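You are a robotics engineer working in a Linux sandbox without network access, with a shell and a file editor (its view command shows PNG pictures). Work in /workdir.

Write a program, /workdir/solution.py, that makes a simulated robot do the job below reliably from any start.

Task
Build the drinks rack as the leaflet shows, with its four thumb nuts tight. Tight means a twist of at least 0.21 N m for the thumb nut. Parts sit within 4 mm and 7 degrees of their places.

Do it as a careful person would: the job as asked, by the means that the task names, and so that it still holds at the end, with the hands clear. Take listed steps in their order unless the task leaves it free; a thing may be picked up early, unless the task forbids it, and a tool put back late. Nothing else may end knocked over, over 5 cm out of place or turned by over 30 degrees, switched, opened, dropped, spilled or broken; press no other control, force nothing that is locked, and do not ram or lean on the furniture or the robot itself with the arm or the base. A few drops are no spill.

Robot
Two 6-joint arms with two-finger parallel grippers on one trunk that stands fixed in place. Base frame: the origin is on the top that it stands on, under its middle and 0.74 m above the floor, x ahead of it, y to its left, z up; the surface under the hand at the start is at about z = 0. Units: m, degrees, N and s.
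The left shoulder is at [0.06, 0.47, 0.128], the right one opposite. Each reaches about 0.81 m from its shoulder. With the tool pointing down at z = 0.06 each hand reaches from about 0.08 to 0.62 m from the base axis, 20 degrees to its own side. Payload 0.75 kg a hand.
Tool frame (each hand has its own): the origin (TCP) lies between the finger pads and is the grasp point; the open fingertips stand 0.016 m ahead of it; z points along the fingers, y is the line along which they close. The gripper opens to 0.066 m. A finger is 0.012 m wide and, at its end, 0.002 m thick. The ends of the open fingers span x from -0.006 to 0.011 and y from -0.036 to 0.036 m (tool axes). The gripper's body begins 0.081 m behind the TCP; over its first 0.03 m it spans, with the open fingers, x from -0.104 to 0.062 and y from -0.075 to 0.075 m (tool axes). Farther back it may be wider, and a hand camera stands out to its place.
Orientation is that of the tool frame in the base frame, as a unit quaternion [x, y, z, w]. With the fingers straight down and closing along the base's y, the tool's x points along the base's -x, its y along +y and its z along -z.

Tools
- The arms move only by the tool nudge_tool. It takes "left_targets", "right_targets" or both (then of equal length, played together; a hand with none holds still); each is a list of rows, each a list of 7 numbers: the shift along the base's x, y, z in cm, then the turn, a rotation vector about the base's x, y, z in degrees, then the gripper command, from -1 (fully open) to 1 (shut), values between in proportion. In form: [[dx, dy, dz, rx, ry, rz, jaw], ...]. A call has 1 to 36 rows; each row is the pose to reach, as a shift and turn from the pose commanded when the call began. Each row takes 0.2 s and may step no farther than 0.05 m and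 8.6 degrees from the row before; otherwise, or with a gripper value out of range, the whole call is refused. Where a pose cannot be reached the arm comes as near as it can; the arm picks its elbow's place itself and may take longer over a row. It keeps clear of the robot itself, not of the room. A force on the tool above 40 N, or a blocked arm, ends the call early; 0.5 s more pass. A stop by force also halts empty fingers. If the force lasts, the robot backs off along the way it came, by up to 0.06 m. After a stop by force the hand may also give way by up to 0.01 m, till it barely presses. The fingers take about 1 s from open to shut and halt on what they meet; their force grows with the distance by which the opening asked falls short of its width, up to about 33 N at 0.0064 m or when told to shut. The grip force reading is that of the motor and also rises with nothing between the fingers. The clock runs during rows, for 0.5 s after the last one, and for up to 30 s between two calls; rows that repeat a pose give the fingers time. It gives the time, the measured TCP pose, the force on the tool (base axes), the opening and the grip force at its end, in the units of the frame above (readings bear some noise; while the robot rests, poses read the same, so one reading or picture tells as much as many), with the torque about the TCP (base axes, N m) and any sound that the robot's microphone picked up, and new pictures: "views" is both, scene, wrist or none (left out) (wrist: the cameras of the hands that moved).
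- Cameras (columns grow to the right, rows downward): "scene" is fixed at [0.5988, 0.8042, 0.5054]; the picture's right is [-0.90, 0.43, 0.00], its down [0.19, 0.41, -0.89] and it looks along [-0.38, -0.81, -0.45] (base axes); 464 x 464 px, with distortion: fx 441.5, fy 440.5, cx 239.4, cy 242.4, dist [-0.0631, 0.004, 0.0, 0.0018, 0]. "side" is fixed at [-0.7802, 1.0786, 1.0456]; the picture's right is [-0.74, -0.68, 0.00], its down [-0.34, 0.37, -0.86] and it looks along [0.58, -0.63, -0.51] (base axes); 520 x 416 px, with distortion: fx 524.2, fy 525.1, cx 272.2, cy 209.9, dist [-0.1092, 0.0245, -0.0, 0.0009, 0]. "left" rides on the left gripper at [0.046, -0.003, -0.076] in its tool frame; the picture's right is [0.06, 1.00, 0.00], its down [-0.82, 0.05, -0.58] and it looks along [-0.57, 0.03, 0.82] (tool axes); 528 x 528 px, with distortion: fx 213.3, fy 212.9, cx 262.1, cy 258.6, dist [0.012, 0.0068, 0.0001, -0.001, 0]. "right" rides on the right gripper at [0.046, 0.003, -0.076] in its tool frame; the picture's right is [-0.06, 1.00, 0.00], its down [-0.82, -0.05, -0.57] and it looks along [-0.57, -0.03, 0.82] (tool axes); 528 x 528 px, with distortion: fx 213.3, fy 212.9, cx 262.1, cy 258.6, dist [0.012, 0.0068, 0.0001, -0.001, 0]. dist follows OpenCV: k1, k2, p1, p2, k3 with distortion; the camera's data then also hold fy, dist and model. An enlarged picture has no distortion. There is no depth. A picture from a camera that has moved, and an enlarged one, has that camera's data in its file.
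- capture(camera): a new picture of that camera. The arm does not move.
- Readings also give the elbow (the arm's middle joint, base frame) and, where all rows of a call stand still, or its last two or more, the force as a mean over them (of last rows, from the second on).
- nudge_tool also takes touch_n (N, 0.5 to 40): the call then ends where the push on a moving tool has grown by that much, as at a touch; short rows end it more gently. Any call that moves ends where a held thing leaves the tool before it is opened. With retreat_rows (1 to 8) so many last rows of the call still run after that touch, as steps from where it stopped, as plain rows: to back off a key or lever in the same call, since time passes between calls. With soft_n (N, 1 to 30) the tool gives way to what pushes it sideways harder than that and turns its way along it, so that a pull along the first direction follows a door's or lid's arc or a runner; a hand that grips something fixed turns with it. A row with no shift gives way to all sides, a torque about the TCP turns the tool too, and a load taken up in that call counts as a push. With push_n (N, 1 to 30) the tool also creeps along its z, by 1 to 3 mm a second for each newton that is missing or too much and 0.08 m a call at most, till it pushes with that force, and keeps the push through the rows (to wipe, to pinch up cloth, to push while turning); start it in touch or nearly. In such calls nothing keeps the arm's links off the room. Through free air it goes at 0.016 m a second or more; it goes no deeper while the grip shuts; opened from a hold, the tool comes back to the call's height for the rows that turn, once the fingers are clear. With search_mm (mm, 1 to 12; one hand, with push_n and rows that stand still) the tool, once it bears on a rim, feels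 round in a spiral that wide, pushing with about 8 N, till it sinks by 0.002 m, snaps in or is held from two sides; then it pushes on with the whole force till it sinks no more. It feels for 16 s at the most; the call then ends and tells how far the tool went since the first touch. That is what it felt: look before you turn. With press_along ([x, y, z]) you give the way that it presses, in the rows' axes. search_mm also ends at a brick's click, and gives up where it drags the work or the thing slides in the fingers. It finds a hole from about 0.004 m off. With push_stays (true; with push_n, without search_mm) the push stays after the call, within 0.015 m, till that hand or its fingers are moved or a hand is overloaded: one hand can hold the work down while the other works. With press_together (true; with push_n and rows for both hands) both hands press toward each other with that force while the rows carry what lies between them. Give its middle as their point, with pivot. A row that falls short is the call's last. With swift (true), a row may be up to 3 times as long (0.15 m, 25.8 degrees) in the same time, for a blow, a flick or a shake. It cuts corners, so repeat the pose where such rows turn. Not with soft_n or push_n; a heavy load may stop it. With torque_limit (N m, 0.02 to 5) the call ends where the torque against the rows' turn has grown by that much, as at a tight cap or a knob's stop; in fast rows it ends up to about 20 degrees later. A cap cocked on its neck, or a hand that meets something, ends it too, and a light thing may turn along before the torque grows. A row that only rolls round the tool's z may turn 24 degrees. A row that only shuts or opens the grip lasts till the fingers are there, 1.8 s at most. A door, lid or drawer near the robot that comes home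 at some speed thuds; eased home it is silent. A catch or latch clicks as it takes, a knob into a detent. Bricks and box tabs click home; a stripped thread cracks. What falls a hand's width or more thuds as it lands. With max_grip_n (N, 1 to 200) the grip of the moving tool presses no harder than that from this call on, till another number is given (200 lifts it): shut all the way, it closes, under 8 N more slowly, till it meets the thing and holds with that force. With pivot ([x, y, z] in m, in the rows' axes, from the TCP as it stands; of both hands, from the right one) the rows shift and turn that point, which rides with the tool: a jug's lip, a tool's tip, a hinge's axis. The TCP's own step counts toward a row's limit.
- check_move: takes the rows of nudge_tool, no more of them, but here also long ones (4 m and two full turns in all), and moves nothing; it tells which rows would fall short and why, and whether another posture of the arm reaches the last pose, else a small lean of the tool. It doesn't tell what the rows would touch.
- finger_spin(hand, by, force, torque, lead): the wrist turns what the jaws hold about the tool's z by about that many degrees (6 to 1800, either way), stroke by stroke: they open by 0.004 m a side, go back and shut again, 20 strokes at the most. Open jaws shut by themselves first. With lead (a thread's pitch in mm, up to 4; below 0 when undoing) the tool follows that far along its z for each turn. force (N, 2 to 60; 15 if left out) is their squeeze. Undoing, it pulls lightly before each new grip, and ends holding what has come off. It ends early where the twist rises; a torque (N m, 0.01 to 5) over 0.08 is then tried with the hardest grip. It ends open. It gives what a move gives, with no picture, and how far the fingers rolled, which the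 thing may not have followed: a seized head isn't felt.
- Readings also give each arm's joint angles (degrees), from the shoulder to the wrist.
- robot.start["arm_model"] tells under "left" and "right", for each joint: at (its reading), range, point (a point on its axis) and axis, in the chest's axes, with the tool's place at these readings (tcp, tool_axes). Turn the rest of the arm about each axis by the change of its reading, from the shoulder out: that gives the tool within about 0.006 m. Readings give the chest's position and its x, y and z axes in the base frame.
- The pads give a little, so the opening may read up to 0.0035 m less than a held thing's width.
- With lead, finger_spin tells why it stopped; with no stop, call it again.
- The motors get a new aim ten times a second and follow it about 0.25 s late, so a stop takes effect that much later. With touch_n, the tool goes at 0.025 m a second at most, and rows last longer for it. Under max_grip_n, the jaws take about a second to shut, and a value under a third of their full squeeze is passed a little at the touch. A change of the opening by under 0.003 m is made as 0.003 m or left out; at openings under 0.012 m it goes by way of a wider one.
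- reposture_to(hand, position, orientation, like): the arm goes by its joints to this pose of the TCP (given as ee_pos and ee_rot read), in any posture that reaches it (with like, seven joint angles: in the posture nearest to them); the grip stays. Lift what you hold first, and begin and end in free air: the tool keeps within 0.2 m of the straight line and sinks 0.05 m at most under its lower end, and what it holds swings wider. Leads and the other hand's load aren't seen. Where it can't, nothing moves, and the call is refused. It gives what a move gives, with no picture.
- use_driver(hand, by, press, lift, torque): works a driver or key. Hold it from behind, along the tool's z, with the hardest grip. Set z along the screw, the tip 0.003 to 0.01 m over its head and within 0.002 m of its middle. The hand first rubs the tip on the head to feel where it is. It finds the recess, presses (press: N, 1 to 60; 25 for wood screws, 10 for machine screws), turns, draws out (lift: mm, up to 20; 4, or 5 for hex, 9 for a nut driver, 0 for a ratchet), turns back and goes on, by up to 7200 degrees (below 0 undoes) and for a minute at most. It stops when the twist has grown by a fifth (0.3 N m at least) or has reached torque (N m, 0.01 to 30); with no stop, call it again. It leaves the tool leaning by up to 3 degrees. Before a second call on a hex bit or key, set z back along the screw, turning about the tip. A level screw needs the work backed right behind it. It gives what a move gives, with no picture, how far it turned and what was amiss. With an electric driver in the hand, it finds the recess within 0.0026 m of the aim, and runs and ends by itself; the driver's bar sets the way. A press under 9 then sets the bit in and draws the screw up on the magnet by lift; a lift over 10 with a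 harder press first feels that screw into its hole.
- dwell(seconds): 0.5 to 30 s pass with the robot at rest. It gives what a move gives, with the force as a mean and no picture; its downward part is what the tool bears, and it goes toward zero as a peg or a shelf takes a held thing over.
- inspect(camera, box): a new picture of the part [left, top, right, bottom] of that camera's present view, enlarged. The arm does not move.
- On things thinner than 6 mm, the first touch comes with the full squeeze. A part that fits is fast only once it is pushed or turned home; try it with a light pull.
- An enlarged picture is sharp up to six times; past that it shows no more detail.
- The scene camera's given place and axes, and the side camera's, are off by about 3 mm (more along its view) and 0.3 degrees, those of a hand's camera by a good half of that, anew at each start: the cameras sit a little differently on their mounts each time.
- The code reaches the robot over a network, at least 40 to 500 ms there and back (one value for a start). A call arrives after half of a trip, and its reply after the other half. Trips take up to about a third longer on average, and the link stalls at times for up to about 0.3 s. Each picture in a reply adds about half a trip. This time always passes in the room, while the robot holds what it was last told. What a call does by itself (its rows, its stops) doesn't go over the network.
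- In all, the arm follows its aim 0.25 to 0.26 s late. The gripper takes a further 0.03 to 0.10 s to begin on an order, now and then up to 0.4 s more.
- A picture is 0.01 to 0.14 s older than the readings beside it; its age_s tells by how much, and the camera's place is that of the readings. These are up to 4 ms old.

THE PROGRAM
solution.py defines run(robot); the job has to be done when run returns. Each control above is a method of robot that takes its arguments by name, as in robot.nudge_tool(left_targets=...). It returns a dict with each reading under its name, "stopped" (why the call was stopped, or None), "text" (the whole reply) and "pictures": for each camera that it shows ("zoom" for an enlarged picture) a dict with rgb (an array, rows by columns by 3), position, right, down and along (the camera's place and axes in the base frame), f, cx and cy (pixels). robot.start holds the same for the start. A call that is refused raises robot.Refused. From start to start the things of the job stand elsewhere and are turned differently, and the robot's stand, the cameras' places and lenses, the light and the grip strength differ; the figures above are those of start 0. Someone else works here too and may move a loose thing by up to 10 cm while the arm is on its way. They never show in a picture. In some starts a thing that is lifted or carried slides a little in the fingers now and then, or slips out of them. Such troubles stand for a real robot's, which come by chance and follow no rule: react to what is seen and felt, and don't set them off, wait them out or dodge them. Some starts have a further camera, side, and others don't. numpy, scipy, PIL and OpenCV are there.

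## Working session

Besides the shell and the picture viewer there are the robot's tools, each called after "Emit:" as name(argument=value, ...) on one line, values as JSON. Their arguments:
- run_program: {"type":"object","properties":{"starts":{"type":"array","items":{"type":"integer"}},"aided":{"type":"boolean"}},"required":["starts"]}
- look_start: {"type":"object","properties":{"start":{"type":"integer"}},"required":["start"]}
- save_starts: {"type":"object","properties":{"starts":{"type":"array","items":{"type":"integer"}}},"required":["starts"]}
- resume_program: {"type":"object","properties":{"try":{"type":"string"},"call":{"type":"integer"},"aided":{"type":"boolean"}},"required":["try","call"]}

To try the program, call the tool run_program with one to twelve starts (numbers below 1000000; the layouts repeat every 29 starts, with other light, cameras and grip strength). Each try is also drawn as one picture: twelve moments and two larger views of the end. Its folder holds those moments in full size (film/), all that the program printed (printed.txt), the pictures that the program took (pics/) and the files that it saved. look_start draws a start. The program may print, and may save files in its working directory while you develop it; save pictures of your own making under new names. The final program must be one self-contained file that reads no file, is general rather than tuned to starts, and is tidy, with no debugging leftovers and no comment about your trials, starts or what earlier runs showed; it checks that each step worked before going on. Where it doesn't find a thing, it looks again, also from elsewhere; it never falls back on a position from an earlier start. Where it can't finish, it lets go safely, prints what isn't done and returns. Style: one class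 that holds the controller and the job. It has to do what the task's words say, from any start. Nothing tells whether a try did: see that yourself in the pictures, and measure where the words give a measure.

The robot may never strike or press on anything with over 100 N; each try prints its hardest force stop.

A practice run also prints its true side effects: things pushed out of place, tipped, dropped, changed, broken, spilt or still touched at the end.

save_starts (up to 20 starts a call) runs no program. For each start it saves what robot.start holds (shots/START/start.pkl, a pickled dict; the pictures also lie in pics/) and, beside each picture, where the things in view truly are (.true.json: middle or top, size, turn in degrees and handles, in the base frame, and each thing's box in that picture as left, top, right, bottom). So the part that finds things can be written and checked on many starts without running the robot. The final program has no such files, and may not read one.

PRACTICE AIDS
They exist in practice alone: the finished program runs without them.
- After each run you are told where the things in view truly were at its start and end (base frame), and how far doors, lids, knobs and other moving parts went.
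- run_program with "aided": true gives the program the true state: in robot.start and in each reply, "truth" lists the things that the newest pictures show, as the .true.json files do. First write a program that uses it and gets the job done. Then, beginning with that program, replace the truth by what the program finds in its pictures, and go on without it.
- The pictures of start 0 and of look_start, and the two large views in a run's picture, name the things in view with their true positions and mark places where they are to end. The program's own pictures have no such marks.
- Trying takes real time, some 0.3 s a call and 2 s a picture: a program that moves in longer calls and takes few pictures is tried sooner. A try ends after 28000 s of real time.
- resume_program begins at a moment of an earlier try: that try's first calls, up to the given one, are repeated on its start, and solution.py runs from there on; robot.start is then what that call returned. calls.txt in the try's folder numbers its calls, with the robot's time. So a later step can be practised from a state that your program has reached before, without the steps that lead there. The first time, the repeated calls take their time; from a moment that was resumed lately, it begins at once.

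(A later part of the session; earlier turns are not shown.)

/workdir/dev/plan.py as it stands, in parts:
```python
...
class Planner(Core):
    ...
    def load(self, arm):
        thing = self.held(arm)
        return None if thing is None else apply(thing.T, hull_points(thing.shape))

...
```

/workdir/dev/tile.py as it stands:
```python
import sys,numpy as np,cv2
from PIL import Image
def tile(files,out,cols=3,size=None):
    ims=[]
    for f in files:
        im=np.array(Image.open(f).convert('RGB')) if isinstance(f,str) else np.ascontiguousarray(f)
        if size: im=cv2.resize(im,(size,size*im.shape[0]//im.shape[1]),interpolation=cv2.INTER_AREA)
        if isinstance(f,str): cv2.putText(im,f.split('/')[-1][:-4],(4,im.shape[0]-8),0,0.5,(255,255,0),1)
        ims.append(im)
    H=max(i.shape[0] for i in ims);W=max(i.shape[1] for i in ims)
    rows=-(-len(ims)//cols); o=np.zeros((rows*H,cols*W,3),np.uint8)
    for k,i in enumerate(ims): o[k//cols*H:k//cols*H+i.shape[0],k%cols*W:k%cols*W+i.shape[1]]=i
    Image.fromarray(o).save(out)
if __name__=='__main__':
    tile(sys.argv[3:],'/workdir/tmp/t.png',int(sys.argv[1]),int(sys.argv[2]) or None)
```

Emit:
run_program(starts=[0,1,2,3,4,5,6,7,8,9,10,11], aided=true)

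```text
start 0: the program ran to its end; ended at 71 s after 30 calls; force stops 0; side effects: none; picture: runs/016_start0/film.png
truly, at the start (base frame, m): upper deck middle [0.365, 0.23, 0.015], turned 0.0 degrees; rack post middle [0.495, -0.303, 0.091], turned -90.0 degrees; bay divider middle [0.295, -0.312, 0.033], turned -90.0 degrees; rack post middle [0.495, -0.361, 0.091], turned -90.0 degrees; bay divider middle [0.295, -0.364, 0.033], turned -90.0 degrees; rack post middle [0.495, -0.419, 0.091], turned -90.0 degrees; bay divider middle [0.295, -0.416, 0.033], turned -90.0 degrees; rack post middle [0.495, -0.477, 0.091], turned -90.0 degrees; bay divider middle [0.295, -0.468, 0.033], turned -90.0 degrees; red bay tag middle [0.126, -0.125, 0.015], turned 159.0 degrees; orange bay tag middle [0.482, -0.112, 0.015], turned -145.0 degrees; yellow bay tag middle [0.227, -0.018, 0.015], turned 105.0 degrees; green bay tag middle [0.064, 0.087, 0.015], turned 23.0 degrees; blue bay tag middle [0.51, -0.172, 0.015], turned -69.0 degrees; purple bay tag middle [0.119, -0.259, 0.015], turned 146.0 degrees; drinks sign middle [0.405, -0.39, 0.038], turned -90.0 degrees
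truly, at the end (base frame, m): upper deck middle [0.365, 0.23, 0.015], turned 0.0 degrees; rack post middle [0.495, -0.303, 0.091], turned -90.0 degrees; bay divider middle [0.295, -0.312, 0.033], turned -90.0 degrees; rack post middle [0.495, -0.361, 0.091], turned -90.0 degrees; bay divider middle [0.295, -0.364, 0.033], turned -90.0 degrees; rack post middle [0.495, -0.419, 0.091], turned -90.0 degrees; bay divider middle [0.295, -0.416, 0.033], turned -90.0 degrees; rack post middle [0.495, -0.477, 0.091], turned -90.0 degrees; bay divider middle [0.295, -0.468, 0.033], turned -90.0 degrees; red bay tag middle [0.126, -0.125, 0.015], turned 159.0 degrees; orange bay tag middle [0.482, -0.112, 0.015], turned -145.0 degrees; yellow bay tag middle [0.227, -0.018, 0.015], turned 105.0 degrees; green bay tag middle [0.064, 0.087, 0.015], turned 23.0 degrees; blue bay tag middle [0.51, -0.172, 0.015], turned -69.0 degrees; purple bay tag middle [0.119, -0.259, 0.015], turned 146.0 degrees; drinks sign middle [0.405, -0.39, 0.038], turned -90.0 degrees

start 1: the program ran to its end; ended at 73 s after 30 calls; force stops 0; side effects: none; picture: runs/016_start1/film.png
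truly, at the start (base frame, m): upper deck middle [0.354, 0.259, 0.015], turned -2.0 degrees; rack post middle [0.495, -0.253, 0.091], turned -90.0 degrees; bay divider middle [0.295, -0.262, 0.033], turned -90.0 degrees; rack post middle [0.495, -0.311, 0.091], turned -90.0 degrees; bay divider middle [0.295, -0.314, 0.033], turned -90.0 degrees; rack post middle [0.495, -0.369, 0.091], turned -90.0 degrees; bay divider middle [0.295, -0.366, 0.033], turned -90.0 degrees; rack post middle [0.495, -0.427, 0.091], turned -90.0 degrees; bay divider middle [0.295, -0.418, 0.033], turned -90.0 degrees; red bay tag middle [0.499, -0.127, 0.015], turned 140.0 degrees; orange bay tag middle [0.476, 0.129, 0.015], turned 36.0 degrees; yellow bay tag middle [0.213, -0.037, 0.015], turned -84.0 degrees; green bay tag middle [0.471, 0.075, 0.015], turned 52.0 degrees; blue bay tag middle [0.126, 0.002, 0.015], turned 57.0 degrees; purple bay tag middle [0.239, -0.12, 0.015], turned 140.0 degrees; drinks sign middle [0.405, -0.34, 0.038], turned -90.0 degrees
truly, at the end (base frame, m): upper deck middle [0.354, 0.259, 0.015], turned -2.0 degrees; rack post middle [0.495, -0.253, 0.091], turned -90.0 degrees; bay divider middle [0.295, -0.262, 0.033], turned -90.0 degrees; rack post middle [0.495, -0.311, 0.091], turned -90.0 degrees; bay divider middle [0.295, -0.314, 0.033], turned -90.0 degrees; rack post middle [0.495, -0.369, 0.091], turned -90.0 degrees; bay divider middle [0.295, -0.366, 0.033], turned -90.0 degrees; rack post middle [0.495, -0.427, 0.091], turned -90.0 degrees; bay divider middle [0.295, -0.418, 0.033], turned -90.0 degrees; orange bay tag middle [0.476, 0.129, 0.015], turned 36.0 degrees; yellow bay tag middle [0.213, -0.037, 0.015], turned -84.0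 degrees; green bay tag middle [0.471, 0.075, 0.015], turned 52.0 degrees; blue bay tag middle [0.126, 0.002, 0.015], turned 57.0 degrees; purple bay tag middle [0.239, -0.12, 0.015], turned 140.0 degrees; drinks sign middle [0.405, -0.34, 0.038], turned -90.0 degrees; thumb nut middle [0.131, 0.155, 0.008], turned 159.0 degrees

start 2: the program ran to its end; ended at 76 s after 30 calls; force stops 0; side effects: none; picture: runs/016_start2/film.png
truly, at the start (base frame, m): upper deck middle [0.372, 0.294, 0.015], turned -2.0 degrees; rack post middle [0.495, -0.253, 0.091], turned -90.0 degrees; bay divider middle [0.295, -0.262, 0.033], turned -90.0 degrees; rack post middle [0.495, -0.311, 0.091], turned -90.0 degrees; bay divider middle [0.295, -0.314, 0.033], turned -90.0 degrees; rack post middle [0.495, -0.369, 0.091], turned -90.0 degrees; bay divider middle [0.295, -0.366, 0.033], turned -90.0 degrees; rack post middle [0.495, -0.427, 0.091], turned -90.0 degrees; bay divider middle [0.295, -0.418, 0.033], turned -90.0 degrees; red bay tag middle [0.181, -0.188, 0.015], turned 141.0 degrees; orange bay tag middle [0.121, -0.029, 0.015], turned 97.0 degrees; yellow bay tag middle [0.482, 0.014, 0.015], turned -10.0 degrees; green bay tag middle [0.088, 0.069, 0.015], turned -104.0 degrees; blue bay tag middle [0.324, -0.467, 0.015], turned -15.0 degrees; purple bay tag middle [0.477, -0.047, 0.015], turned -103.0 degrees; drinks sign middle [0.405, -0.34, 0.038], turned -90.0 degrees
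truly, at the end (base frame, m): upper deck middle [0.372, 0.294, 0.015], turned -2.0 degrees; rack post middle [0.495, -0.253, 0.091], turned -90.0 degrees; bay divider middle [0.295, -0.262, 0.033], turned -90.0 degrees; rack post middle [0.495, -0.311, 0.091], turned -90.0 degrees; bay divider middle [0.295, -0.314, 0.033], turned -90.0 degrees; rack post middle [0.495, -0.369, 0.091], turned -90.0 degrees; bay divider middle [0.295, -0.366, 0.033], turned -90.0 degrees; rack post middle [0.495, -0.427, 0.091], turned -90.0 degrees; bay divider middle [0.295, -0.418, 0.033], turned -90.0 degrees; red bay tag middle [0.181, -0.188, 0.015], turned 141.0 degrees; orange bay tag middle [0.121, -0.029, 0.015], turned 97.0 degrees; yellow bay tag middle [0.482, 0.014, 0.015], turned -10.0 degrees; green bay tag middle [0.088, 0.069, 0.015], turned -104.0 degrees; blue bay tag middle [0.324, -0.467, 0.015], turned -15.0 degrees; purple bay tag middle [0.477, -0.047, 0.015], turned -103.0 degrees; drinks sign middle [0.405, -0.34, 0.038], turned -90.0 degrees

start 3: the program ran to its end; ended at 76 s after 30 calls; force stops 0; side effects: none; picture: runs/016_start3/film.png
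truly, at the start (base frame, m): upper deck middle [0.304, 0.227, 0.015], turned -4.0 degrees; rack post middle [0.445, -0.303, 0.091], turned -90.0 degrees; bay divider middle [0.245, -0.312, 0.033], turned -90.0 degrees; rack post middle [0.445, -0.361, 0.091], turned -90.0 degrees; bay divider middle [0.245, -0.364, 0.033], turned -90.0 degrees; rack post middle [0.445, -0.419, 0.091], turned -90.0 degrees; bay divider middle [0.245, -0.416, 0.033], turned -90.0 degrees; rack post middle [0.445, -0.477, 0.091], turned -90.0 degrees; bay divider middle [0.245, -0.468, 0.033], turned -90.0 degrees; red bay tag middle [0.447, -0.065, 0.015], turned 143.0 degrees; orange bay tag middle [0.137, -0.15, 0.015], turned -175.0 degrees; yellow bay tag middle [0.322, 0.353, 0.015], turned -46.0 degrees; green bay tag middle [0.141, 0.044, 0.015], turned -127.0 degrees; blue bay tag middle [0.431, -0.173, 0.015], turned -177.0 degrees; purple bay tag middle [0.114, -0.203, 0.015], turned -31.0 degrees; drinks sign middle [0.355, -0.39, 0.038], turned -90.0 degrees
truly, at the end (base frame, m): upper deck middle [0.304, 0.227, 0.015], turned -4.0 degrees; rack post middle [0.445, -0.303, 0.091], turned -90.0 degrees; bay divider middle [0.245, -0.312, 0.033], turned -90.0 degrees; rack post middle [0.445, -0.361, 0.091], turned -90.0 degrees; bay divider middle [0.245, -0.364, 0.033], turned -90.0 degrees; rack post middle [0.445, -0.419, 0.091], turned -90.0 degrees; bay divider middle [0.245, -0.416, 0.033], turned -90.0 degrees; rack post middle [0.445, -0.477, 0.091], turned -90.0 degrees; bay divider middle [0.245, -0.468, 0.033], turned -90.0 degrees; red bay tag middle [0.447, -0.065, 0.015], turned 143.0 degrees; orange bay tag middle [0.137, -0.15, 0.015], turned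 -175.0 degrees; yellow bay tag middle [0.322, 0.353, 0.015], turned -46.0 degrees; green bay tag middle [0.141, 0.044, 0.015], turned -127.0 degrees; blue bay tag middle [0.431, -0.173, 0.015], turned -177.0 degrees; purple bay tag middle [0.114, -0.203, 0.015], turned -31.0 degrees; drinks sign middle [0.355, -0.39, 0.038], turned -90.0 degrees

start 4: the program ran to its end; ended at 69 s after 30 calls; force stops 0; side effects: none; picture: runs/016_start4/film.png
truly, at the start (base frame, m): upper deck middle [0.353, 0.272, 0.015], turned -4.0 degrees; rack post middle [0.495, -0.253, 0.091], turned -90.0 degrees; bay divider middle [0.295, -0.262, 0.033], turned -90.0 degrees; rack post middle [0.495, -0.311, 0.091], turned -90.0 degrees; bay divider middle [0.295, -0.314, 0.033], turned -90.0 degrees; rack post middle [0.495, -0.369, 0.091], turned -90.0 degrees; bay divider middle [0.295, -0.366, 0.033], turned -90.0 degrees; rack post middle [0.495, -0.427, 0.091], turned -90.0 degrees; bay divider middle [0.295, -0.418, 0.033], turned -90.0 degrees; red bay tag middle [0.133, -0.203, 0.015], turned -81.0 degrees; orange bay tag middle [0.22, -0.144, 0.015], turned 162.0 degrees; yellow bay tag middle [0.179, -0.031, 0.015], turned 132.0 degrees; green bay tag middle [0.289, 0.4, 0.015], turned -67.0 degrees; blue bay tag middle [0.479, -0.178, 0.015], turned -22.0 degrees; purple bay tag middle [0.243, 0.006, 0.015], turned 82.0 degrees; drinks sign middle [0.405, -0.34, 0.038], turned -90.0 degrees
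truly, at the end (base frame, m): upper deck middle [0.353, 0.272, 0.015], turned -4.0 degrees; rack post middle [0.495, -0.253, 0.091], turned -90.0 degrees; bay divider middle [0.295, -0.262, 0.033], turned -90.0 degrees; rack post middle [0.495, -0.311, 0.091], turned -90.0 degrees; bay divider middle [0.295, -0.314, 0.033], turned -90.0 degrees; rack post middle [0.495, -0.369, 0.091], turned -90.0 degrees; bay divider middle [0.295, -0.366, 0.033], turned -90.0 degrees; rack post middle [0.495, -0.427, 0.091], turned -90.0 degrees; bay divider middle [0.295, -0.418, 0.033], turned -90.0 degrees; red bay tag middle [0.133, -0.203, 0.015], turned -81.0 degrees; orange bay tag middle [0.22, -0.144, 0.015], turned 162.0 degrees; yellow bay tag middle [0.179, -0.031, 0.015], turned 132.0 degrees; green bay tag middle [0.289, 0.4, 0.015], turned -67.0 degrees; blue bay tag middle [0.479, -0.178, 0.015], turned -22.0 degrees; purple bay tag middle [0.243, 0.006, 0.015], turned 82.0 degrees; drinks sign middle [0.405, -0.34, 0.038], turned -90.0 degrees

start 5: the program ran to its end; ended at 69 s after 30 calls; force stops 0; side effects: none; picture: runs/016_start5/film.png
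truly, at the start (base frame, m): upper deck middle [0.343, 0.265, 0.015], turned -3.0 degrees; rack post middle [0.495, -0.253, 0.091], turned -90.0 degrees; bay divider middle [0.295, -0.262, 0.033], turned -90.0 degrees; rack post middle [0.495, -0.311, 0.091], turned -90.0 degrees; bay divider middle [0.295, -0.314, 0.033], turned -90.0 degrees; rack post middle [0.495, -0.369, 0.091], turned -90.0 degrees; bay divider middle [0.295, -0.366, 0.033], turned -90.0 degrees; rack post middle [0.495, -0.427, 0.091], turned -90.0 degrees; bay divider middle [0.295, -0.418, 0.033], turned -90.0 degrees; red bay tag middle [0.13, -0.367, 0.015], turned 141.0 degrees; orange bay tag middle [0.129, -0.119, 0.015], turned -174.0 degrees; yellow bay tag middle [0.182, -0.012, 0.015], turned -79.0 degrees; green bay tag middle [0.495, 0.018, 0.015], turned 72.0 degrees; blue bay tag middle [0.203, -0.066, 0.015], turned -97.0 degrees; purple bay tag middle [0.471, -0.049, 0.015], turned -130.0 degrees; drinks sign middle [0.405, -0.34, 0.038], turned -90.0 degrees
truly, at the end (base frame, m): upper deck middle [0.343, 0.265, 0.015], turned -3.0 degrees; rack post middle [0.495, -0.253, 0.091], turned -90.0 degrees; bay divider middle [0.295, -0.262, 0.033], turned -90.0 degrees; rack post middle [0.495, -0.311, 0.091], turned -90.0 degrees; bay divider middle [0.295, -0.314, 0.033], turned -90.0 degrees; rack post middle [0.495, -0.369, 0.091], turned -90.0 degrees; bay divider middle [0.295, -0.366, 0.033], turned -90.0 degrees; rack post middle [0.495, -0.427, 0.091], turned -90.0 degrees; bay divider middle [0.295, -0.418, 0.033], turned -90.0 degrees; red bay tag middle [0.13, -0.367, 0.015], turned 141.0 degrees; orange bay tag middle [0.129, -0.119, 0.015], turned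 -174.0 degrees; yellow bay tag middle [0.182, -0.012, 0.015], turned -79.0 degrees; green bay tag middle [0.495, 0.018, 0.015], turned 72.0 degrees; blue bay tag middle [0.203, -0.066, 0.015], turned -97.0 degrees; purple bay tag middle [0.471, -0.049, 0.015], turned -130.0 degrees; drinks sign middle [0.405, -0.34, 0.038], turned -90.0 degrees

start 6: the program ran to its end; ended at 78 s after 30 calls; force stops 0; side effects: none; picture: runs/016_start6/film.png
truly, at the start (base frame, m): upper deck middle [0.394, 0.258, 0.015], turned 5.0 degrees; rack post middle [0.445, -0.303, 0.091], turned -90.0 degrees; bay divider middle [0.245, -0.312, 0.033], turned -90.0 degrees; rack post middle [0.445, -0.361, 0.091], turned -90.0 degrees; bay divider middle [0.245, -0.364, 0.033], turned -90.0 degrees; rack post middle [0.445, -0.419, 0.091], turned -90.0 degrees; bay divider middle [0.245, -0.416, 0.033], turned -90.0 degrees; rack post middle [0.445, -0.477, 0.091], turned -90.0 degrees; bay divider middle [0.245, -0.468, 0.033], turned -90.0 degrees; red bay tag middle [0.174, 0.041, 0.015], turned -33.0 degrees; orange bay tag middle [0.023, -0.262, 0.015], turned -31.0 degrees; yellow bay tag middle [0.055, 0.353, 0.015], turned -31.0 degrees; green bay tag middle [0.124, -0.106, 0.015], turned 133.0 degrees; blue bay tag middle [0.182, -0.232, 0.015], turned -138.0 degrees; purple bay tag middle [0.201, -0.08, 0.015], turned 58.0 degrees; drinks sign middle [0.355, -0.39, 0.038], turned -90.0 degrees
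truly, at the end (base frame, m): upper deck middle [0.394, 0.258, 0.015], turned 5.0 degrees; rack post middle [0.445, -0.303, 0.091], turned -90.0 degrees; bay divider middle [0.245, -0.312, 0.033], turned -90.0 degrees; rack post middle [0.445, -0.361, 0.091], turned -90.0 degrees; bay divider middle [0.245, -0.364, 0.033], turned -90.0 degrees; rack post middle [0.445, -0.419, 0.091], turned -90.0 degrees; bay divider middle [0.245, -0.416, 0.033], turned -90.0 degrees; rack post middle [0.445, -0.477, 0.091], turned -90.0 degrees; bay divider middle [0.245, -0.468, 0.033], turned -90.0 degrees; red bay tag middle [0.174, 0.041, 0.015], turned -33.0 degrees; orange bay tag middle [0.023, -0.262, 0.015], turned -31.0 degrees; yellow bay tag middle [0.055, 0.353, 0.015], turned -31.0 degrees; green bay tag middle [0.124, -0.106, 0.015], turned 133.0 degrees; blue bay tag middle [0.182, -0.232, 0.015], turned -138.0 degrees; purple bay tag middle [0.201, -0.08, 0.015], turned 58.0 degrees; drinks sign middle [0.355, -0.39, 0.038], turned -90.0 degrees

start 7: the program ran to its end; ended at 74 s after 30 calls; force stops 0; side effects: none; picture: runs/016_start7/film.png
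truly, at the start (base frame, m): upper deck middle [0.409, 0.297, 0.015], turned -1.0 degrees; rack post middle [0.495, -0.253, 0.091], turned -90.0 degrees; bay divider middle [0.295, -0.262, 0.033], turned -90.0 degrees; rack post middle [0.495, -0.311, 0.091], turned -90.0 degrees; bay divider middle [0.295, -0.314, 0.033], turned -90.0 degrees; rack post middle [0.495, -0.369, 0.091], turned -90.0 degrees; bay divider middle [0.295, -0.366, 0.033], turned -90.0 degrees; rack post middle [0.495, -0.427, 0.091], turned -90.0 degrees; bay divider middle [0.295, -0.418, 0.033], turned -90.0 degrees; red bay tag middle [0.242, 0.032, 0.015], turned 108.0 degrees; orange bay tag middle [0.193, 0.094, 0.015], turned -21.0 degrees; yellow bay tag middle [0.327, -0.206, 0.015], turned 152.0 degrees; green bay tag middle [0.16, 0.287, 0.015], turned 147.0 degrees; blue bay tag middle [0.178, -0.176, 0.015], turned -40.0 degrees; purple bay tag middle [0.119, -0.327, 0.015], turned 87.0 degrees; drinks sign middle [0.405, -0.34, 0.038], turned -90.0 degrees
truly, at the end (base frame, m): upper deck middle [0.409, 0.297, 0.015], turned -1.0 degrees; rack post middle [0.495, -0.253, 0.091], turned -90.0 degrees; bay divider middle [0.295, -0.262, 0.033], turned -90.0 degrees; rack post middle [0.495, -0.311, 0.091], turned -90.0 degrees; bay divider middle [0.295, -0.314, 0.033], turned -90.0 degrees; rack post middle [0.495, -0.369, 0.091], turned -90.0 degrees; bay divider middle [0.295, -0.366, 0.033], turned -90.0 degrees; rack post middle [0.495, -0.427, 0.091], turned -90.0 degrees; bay divider middle [0.295, -0.418, 0.033], turned -90.0 degrees; red bay tag middle [0.242, 0.032, 0.015], turned 108.0 degrees; orange bay tag middle [0.193, 0.094, 0.015], turned -21.0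 degrees; yellow bay tag middle [0.327, -0.206, 0.015], turned 152.0 degrees; green bay tag middle [0.16, 0.287, 0.015], turned 147.0 degrees; blue bay tag middle [0.178, -0.176, 0.015], turned -40.0 degrees; purple bay tag middle [0.119, -0.327, 0.015], turned 87.0 degrees; drinks sign middle [0.405, -0.34, 0.038], turned -90.0 degrees

start 8: the program ran to its end; ended at 71 s after 30 calls; force stops 0; side effects: none; picture: runs/016_start8/film.png
truly, at the start (base frame, m): upper deck middle [0.37, 0.292, 0.015], turned 1.0 degrees; rack post middle [0.495, -0.253, 0.091], turned -90.0 degrees; bay divider middle [0.295, -0.262, 0.033], turned -90.0 degrees; rack post middle [0.495, -0.311, 0.091], turned -90.0 degrees; bay divider middle [0.295, -0.314, 0.033], turned -90.0 degrees; rack post middle [0.495, -0.369, 0.091], turned -90.0 degrees; bay divider middle [0.295, -0.366, 0.033], turned -90.0 degrees; rack post middle [0.495, -0.427, 0.091], turned -90.0 degrees; bay divider middle [0.295, -0.418, 0.033], turned -90.0 degrees; red bay tag middle [0.132, -0.097, 0.015], turned 118.0 degrees; orange bay tag middle [0.171, -0.043, 0.015], turned -118.0 degrees; yellow bay tag middle [0.234, 0.104, 0.015], turned -52.0 degrees; green bay tag middle [0.201, 0.434, 0.015], turned 31.0 degrees; blue bay tag middle [0.223, -0.124, 0.015], turned 162.0 degrees; purple bay tag middle [0.233, -0.038, 0.015], turned 121.0 degrees; drinks sign middle [0.405, -0.34, 0.038], turned -90.0 degrees
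truly, at the end (base frame, m): upper deck middle [0.37, 0.292, 0.015], turned 1.0 degrees; rack post middle [0.495, -0.253, 0.091], turned -90.0 degrees; bay divider middle [0.295, -0.262, 0.033], turned -90.0 degrees; rack post middle [0.495, -0.311, 0.091], turned -90.0 degrees; bay divider middle [0.295, -0.314, 0.033], turned -90.0 degrees; rack post middle [0.495, -0.369, 0.091], turned -90.0 degrees; bay divider middle [0.295, -0.366, 0.033], turned -90.0 degrees; rack post middle [0.495, -0.427, 0.091], turned -90.0 degrees; bay divider middle [0.295, -0.418, 0.033], turned -90.0 degrees; red bay tag middle [0.132, -0.097, 0.015], turned 118.0 degrees; orange bay tag middle [0.171, -0.043, 0.015], turned -118.0 degrees; yellow bay tag middle [0.234, 0.104, 0.015], turned -52.0 degrees; green bay tag middle [0.201, 0.434, 0.015], turned 31.0 degrees; blue bay tag middle [0.223, -0.124, 0.015], turned 162.0 degrees; purple bay tag middle [0.233, -0.038, 0.015], turned 121.0 degrees; drinks sign middle [0.405, -0.34, 0.038], turned -90.0 degrees

start 9: the program ran to its end; ended at 68 s after 30 calls; force stops 0; side effects: none; picture: runs/016_start9/film.png
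truly, at the start (base frame, m): upper deck middle [0.365, 0.28, 0.015], turned 0.0 degrees; rack post middle [0.495, -0.253, 0.091], turned -90.0 degrees; bay divider middle [0.295, -0.262, 0.033], turned -90.0 degrees; rack post middle [0.495, -0.311, 0.091], turned -90.0 degrees; bay divider middle [0.295, -0.314, 0.033], turned -90.0 degrees; rack post middle [0.495, -0.369, 0.091], turned -90.0 degrees; bay divider middle [0.295, -0.366, 0.033], turned -90.0 degrees; rack post middle [0.495, -0.427, 0.091], turned -90.0 degrees; bay divider middle [0.295, -0.418, 0.033], turned -90.0 degrees; red bay tag middle [0.143, -0.034, 0.015], turned -9.0 degrees; orange bay tag middle [0.482, 0.064, 0.015], turned -86.0 degrees; yellow bay tag middle [0.244, 0.066, 0.015], turned -88.0 degrees; green bay tag middle [0.371, 0.5, 0.015], turned -166.0 degrees; blue bay tag middle [0.505, -0.076, 0.015], turned 164.0 degrees; purple bay tag middle [0.113, -0.293, 0.015], turned 117.0 degrees; drinks sign middle [0.405, -0.34, 0.038], turned -90.0 degrees
truly, at the end (base frame, m): upper deck middle [0.365, 0.28, 0.015], turned 0.0 degrees; rack post middle [0.495, -0.253, 0.091], turned -90.0 degrees; bay divider middle [0.295, -0.262, 0.033], turned -90.0 degrees; rack post middle [0.495, -0.311, 0.091], turned -90.0 degrees; bay divider middle [0.295, -0.314, 0.033], turned -90.0 degrees; rack post middle [0.495, -0.369, 0.091], turned -90.0 degrees; bay divider middle [0.295, -0.366, 0.033], turned -90.0 degrees; rack post middle [0.495, -0.427, 0.091], turned -90.0 degrees; bay divider middle [0.295, -0.418, 0.033], turned -90.0 degrees; red bay tag middle [0.143, -0.034, 0.015], turned -9.0 degrees; orange bay tag middle [0.482, 0.064, 0.015], turned -86.0 degrees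; yellow bay tag middle [0.244, 0.066, 0.015], turned -88.0 degrees; green bay tag middle [0.371, 0.5, 0.015], turned -166.0 degrees; blue bay tag middle [0.505, -0.076, 0.015], turned 164.0 degrees; purple bay tag middle [0.113, -0.293, 0.015], turned 117.0 degrees; drinks sign middle [0.405, -0.34, 0.038], turned -90.0 degrees

start 10: the program ran to its end; ended at 70 s after 30 calls; force stops 0; side effects: none; picture: runs/016_start10/film.png
truly, at the start (base frame, m): upper deck middle [0.407, 0.307, 0.015], turned -3.0 degrees; rack post middle [0.495, -0.253, 0.091], turned -90.0 degrees; bay divider middle [0.295, -0.262, 0.033], turned -90.0 degrees; rack post middle [0.495, -0.311, 0.091], turned -90.0 degrees; bay divider middle [0.295, -0.314, 0.033], turned -90.0 degrees; rack post middle [0.495, -0.369, 0.091], turned -90.0 degrees; bay divider middle [0.295, -0.366, 0.033], turned -90.0 degrees; rack post middle [0.495, -0.427, 0.091], turned -90.0 degrees; bay divider middle [0.295, -0.418, 0.033], turned -90.0 degrees; red bay tag middle [0.042, 0.147, 0.015], turned -38.0 degrees; orange bay tag middle [0.147, -0.269, 0.015], turned 58.0 degrees; yellow bay tag middle [0.477, 0.149, 0.015], turned -104.0 degrees; green bay tag middle [0.16, 0.094, 0.015], turned 83.0 degrees; blue bay tag middle [0.112, -0.062, 0.015], turned -41.0 degrees; purple bay tag middle [0.194, -0.223, 0.015], turned 161.0 degrees; drinks sign middle [0.405, -0.34, 0.038], turned -90.0 degrees
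truly, at the end (base frame, m): upper deck middle [0.407, 0.307, 0.015], turned -3.0 degrees; rack post middle [0.495, -0.253, 0.091], turned -90.0 degrees; bay divider middle [0.295, -0.262, 0.033], turned -90.0 degrees; rack post middle [0.495, -0.311, 0.091], turned -90.0 degrees; bay divider middle [0.295, -0.314, 0.033], turned -90.0 degrees; rack post middle [0.495, -0.369, 0.091], turned -90.0 degrees; bay divider middle [0.295, -0.366, 0.033], turned -90.0 degrees; rack post middle [0.495, -0.427, 0.091], turned -90.0 degrees; bay divider middle [0.295, -0.418, 0.033], turned -90.0 degrees; red bay tag middle [0.042, 0.147, 0.015], turned -38.0 degrees; orange bay tag middle [0.147, -0.269, 0.015], turned 58.0 degrees; yellow bay tag middle [0.477, 0.149, 0.015], turned -104.0 degrees; green bay tag middle [0.16, 0.094, 0.015], turned 83.0 degrees; blue bay tag middle [0.112, -0.062, 0.015], turned -41.0 degrees; purple bay tag middle [0.194, -0.223, 0.015], turned 161.0 degrees; drinks sign middle [0.405, -0.34, 0.038], turned -90.0 degrees

start 11: the program ran to its end; ended at 68 s after 30 calls; force stops 0; side effects: none; picture: runs/016_start11/film.png
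truly, at the start (base frame, m): upper deck middle [0.314, 0.234, 0.015], turned 1.0 degrees; rack post middle [0.445, -0.303, 0.091], turned -90.0 degrees; bay divider middle [0.245, -0.312, 0.033], turned -90.0 degrees; rack post middle [0.445, -0.361, 0.091], turned -90.0 degrees; bay divider middle [0.245, -0.364, 0.033], turned -90.0 degrees; rack post middle [0.445, -0.419, 0.091], turned -90.0 degrees; bay divider middle [0.245, -0.416, 0.033], turned -90.0 degrees; rack post middle [0.445, -0.477, 0.091], turned -90.0 degrees; bay divider middle [0.245, -0.468, 0.033], turned -90.0 degrees; red bay tag middle [0.184, -0.026, 0.015], turned 22.0 degrees; orange bay tag middle [0.444, 0.123, 0.015], turned 0.0 degrees; yellow bay tag middle [0.19, 0.078, 0.015], turned 81.0 degrees; green bay tag middle [0.182, -0.169, 0.015], turned 104.0 degrees; blue bay tag middle [0.007, -0.09, 0.015], turned 58.0 degrees; purple bay tag middle [0.102, -0.269, 0.015], turned -107.0 degrees; drinks sign middle [0.355, -0.39, 0.038], turned -90.0 degrees
truly, at the end (base frame, m): upper deck middle [0.314, 0.234, 0.015], turned 1.0 degrees; rack post middle [0.445, -0.303, 0.091], turned -90.0 degrees; bay divider middle [0.245, -0.312, 0.033], turned -90.0 degrees; rack post middle [0.445, -0.361, 0.091], turned -90.0 degrees; bay divider middle [0.245, -0.364, 0.033], turned -90.0 degrees; rack post middle [0.445, -0.419, 0.091], turned -90.0 degrees; bay divider middle [0.245, -0.416, 0.033], turned -90.0 degrees; rack post middle [0.445, -0.477, 0.091], turned -90.0 degrees; bay divider middle [0.245, -0.468, 0.033], turned -90.0 degrees; red bay tag middle [0.184, -0.026, 0.015], turned 22.0 degrees; orange bay tag middle [0.444, 0.123, 0.015], turned 0.0 degrees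; yellow bay tag middle [0.19, 0.078, 0.015], turned 81.0 degrees; green bay tag middle [0.182, -0.169, 0.015], turned 104.0 degrees; blue bay tag middle [0.007, -0.09, 0.015], turned 58.0 degrees; purple bay tag middle [0.102, -0.269, 0.015], turned -107.0 degrees; drinks sign middle [0.355, -0.39, 0.038], turned -90.0 degrees
```

```bash
cd /workdir; cat > /tmp/v.py <<'E'
import sys,pickle; sys.path.insert(0,'/workdir/dev')
from tile import *
st,kept=pickle.load(open(f'/workdir/runs/016_start{sys.argv[1]}/kept.pkl','rb'))
print(kept[0]['pic']['rgb'].shape,kept[0]['pic']['f'])
tile([k['pic']['rgb'] for k in kept],'/workdir/tmp/t.png',4,450)
E
python3 /tmp/v.py 6; cat runs/016_start*/out.txt | head
```

```text
(528, 528, 3) 219.7cat: 'runs/016_start*/out.txt': No such file or directory
```

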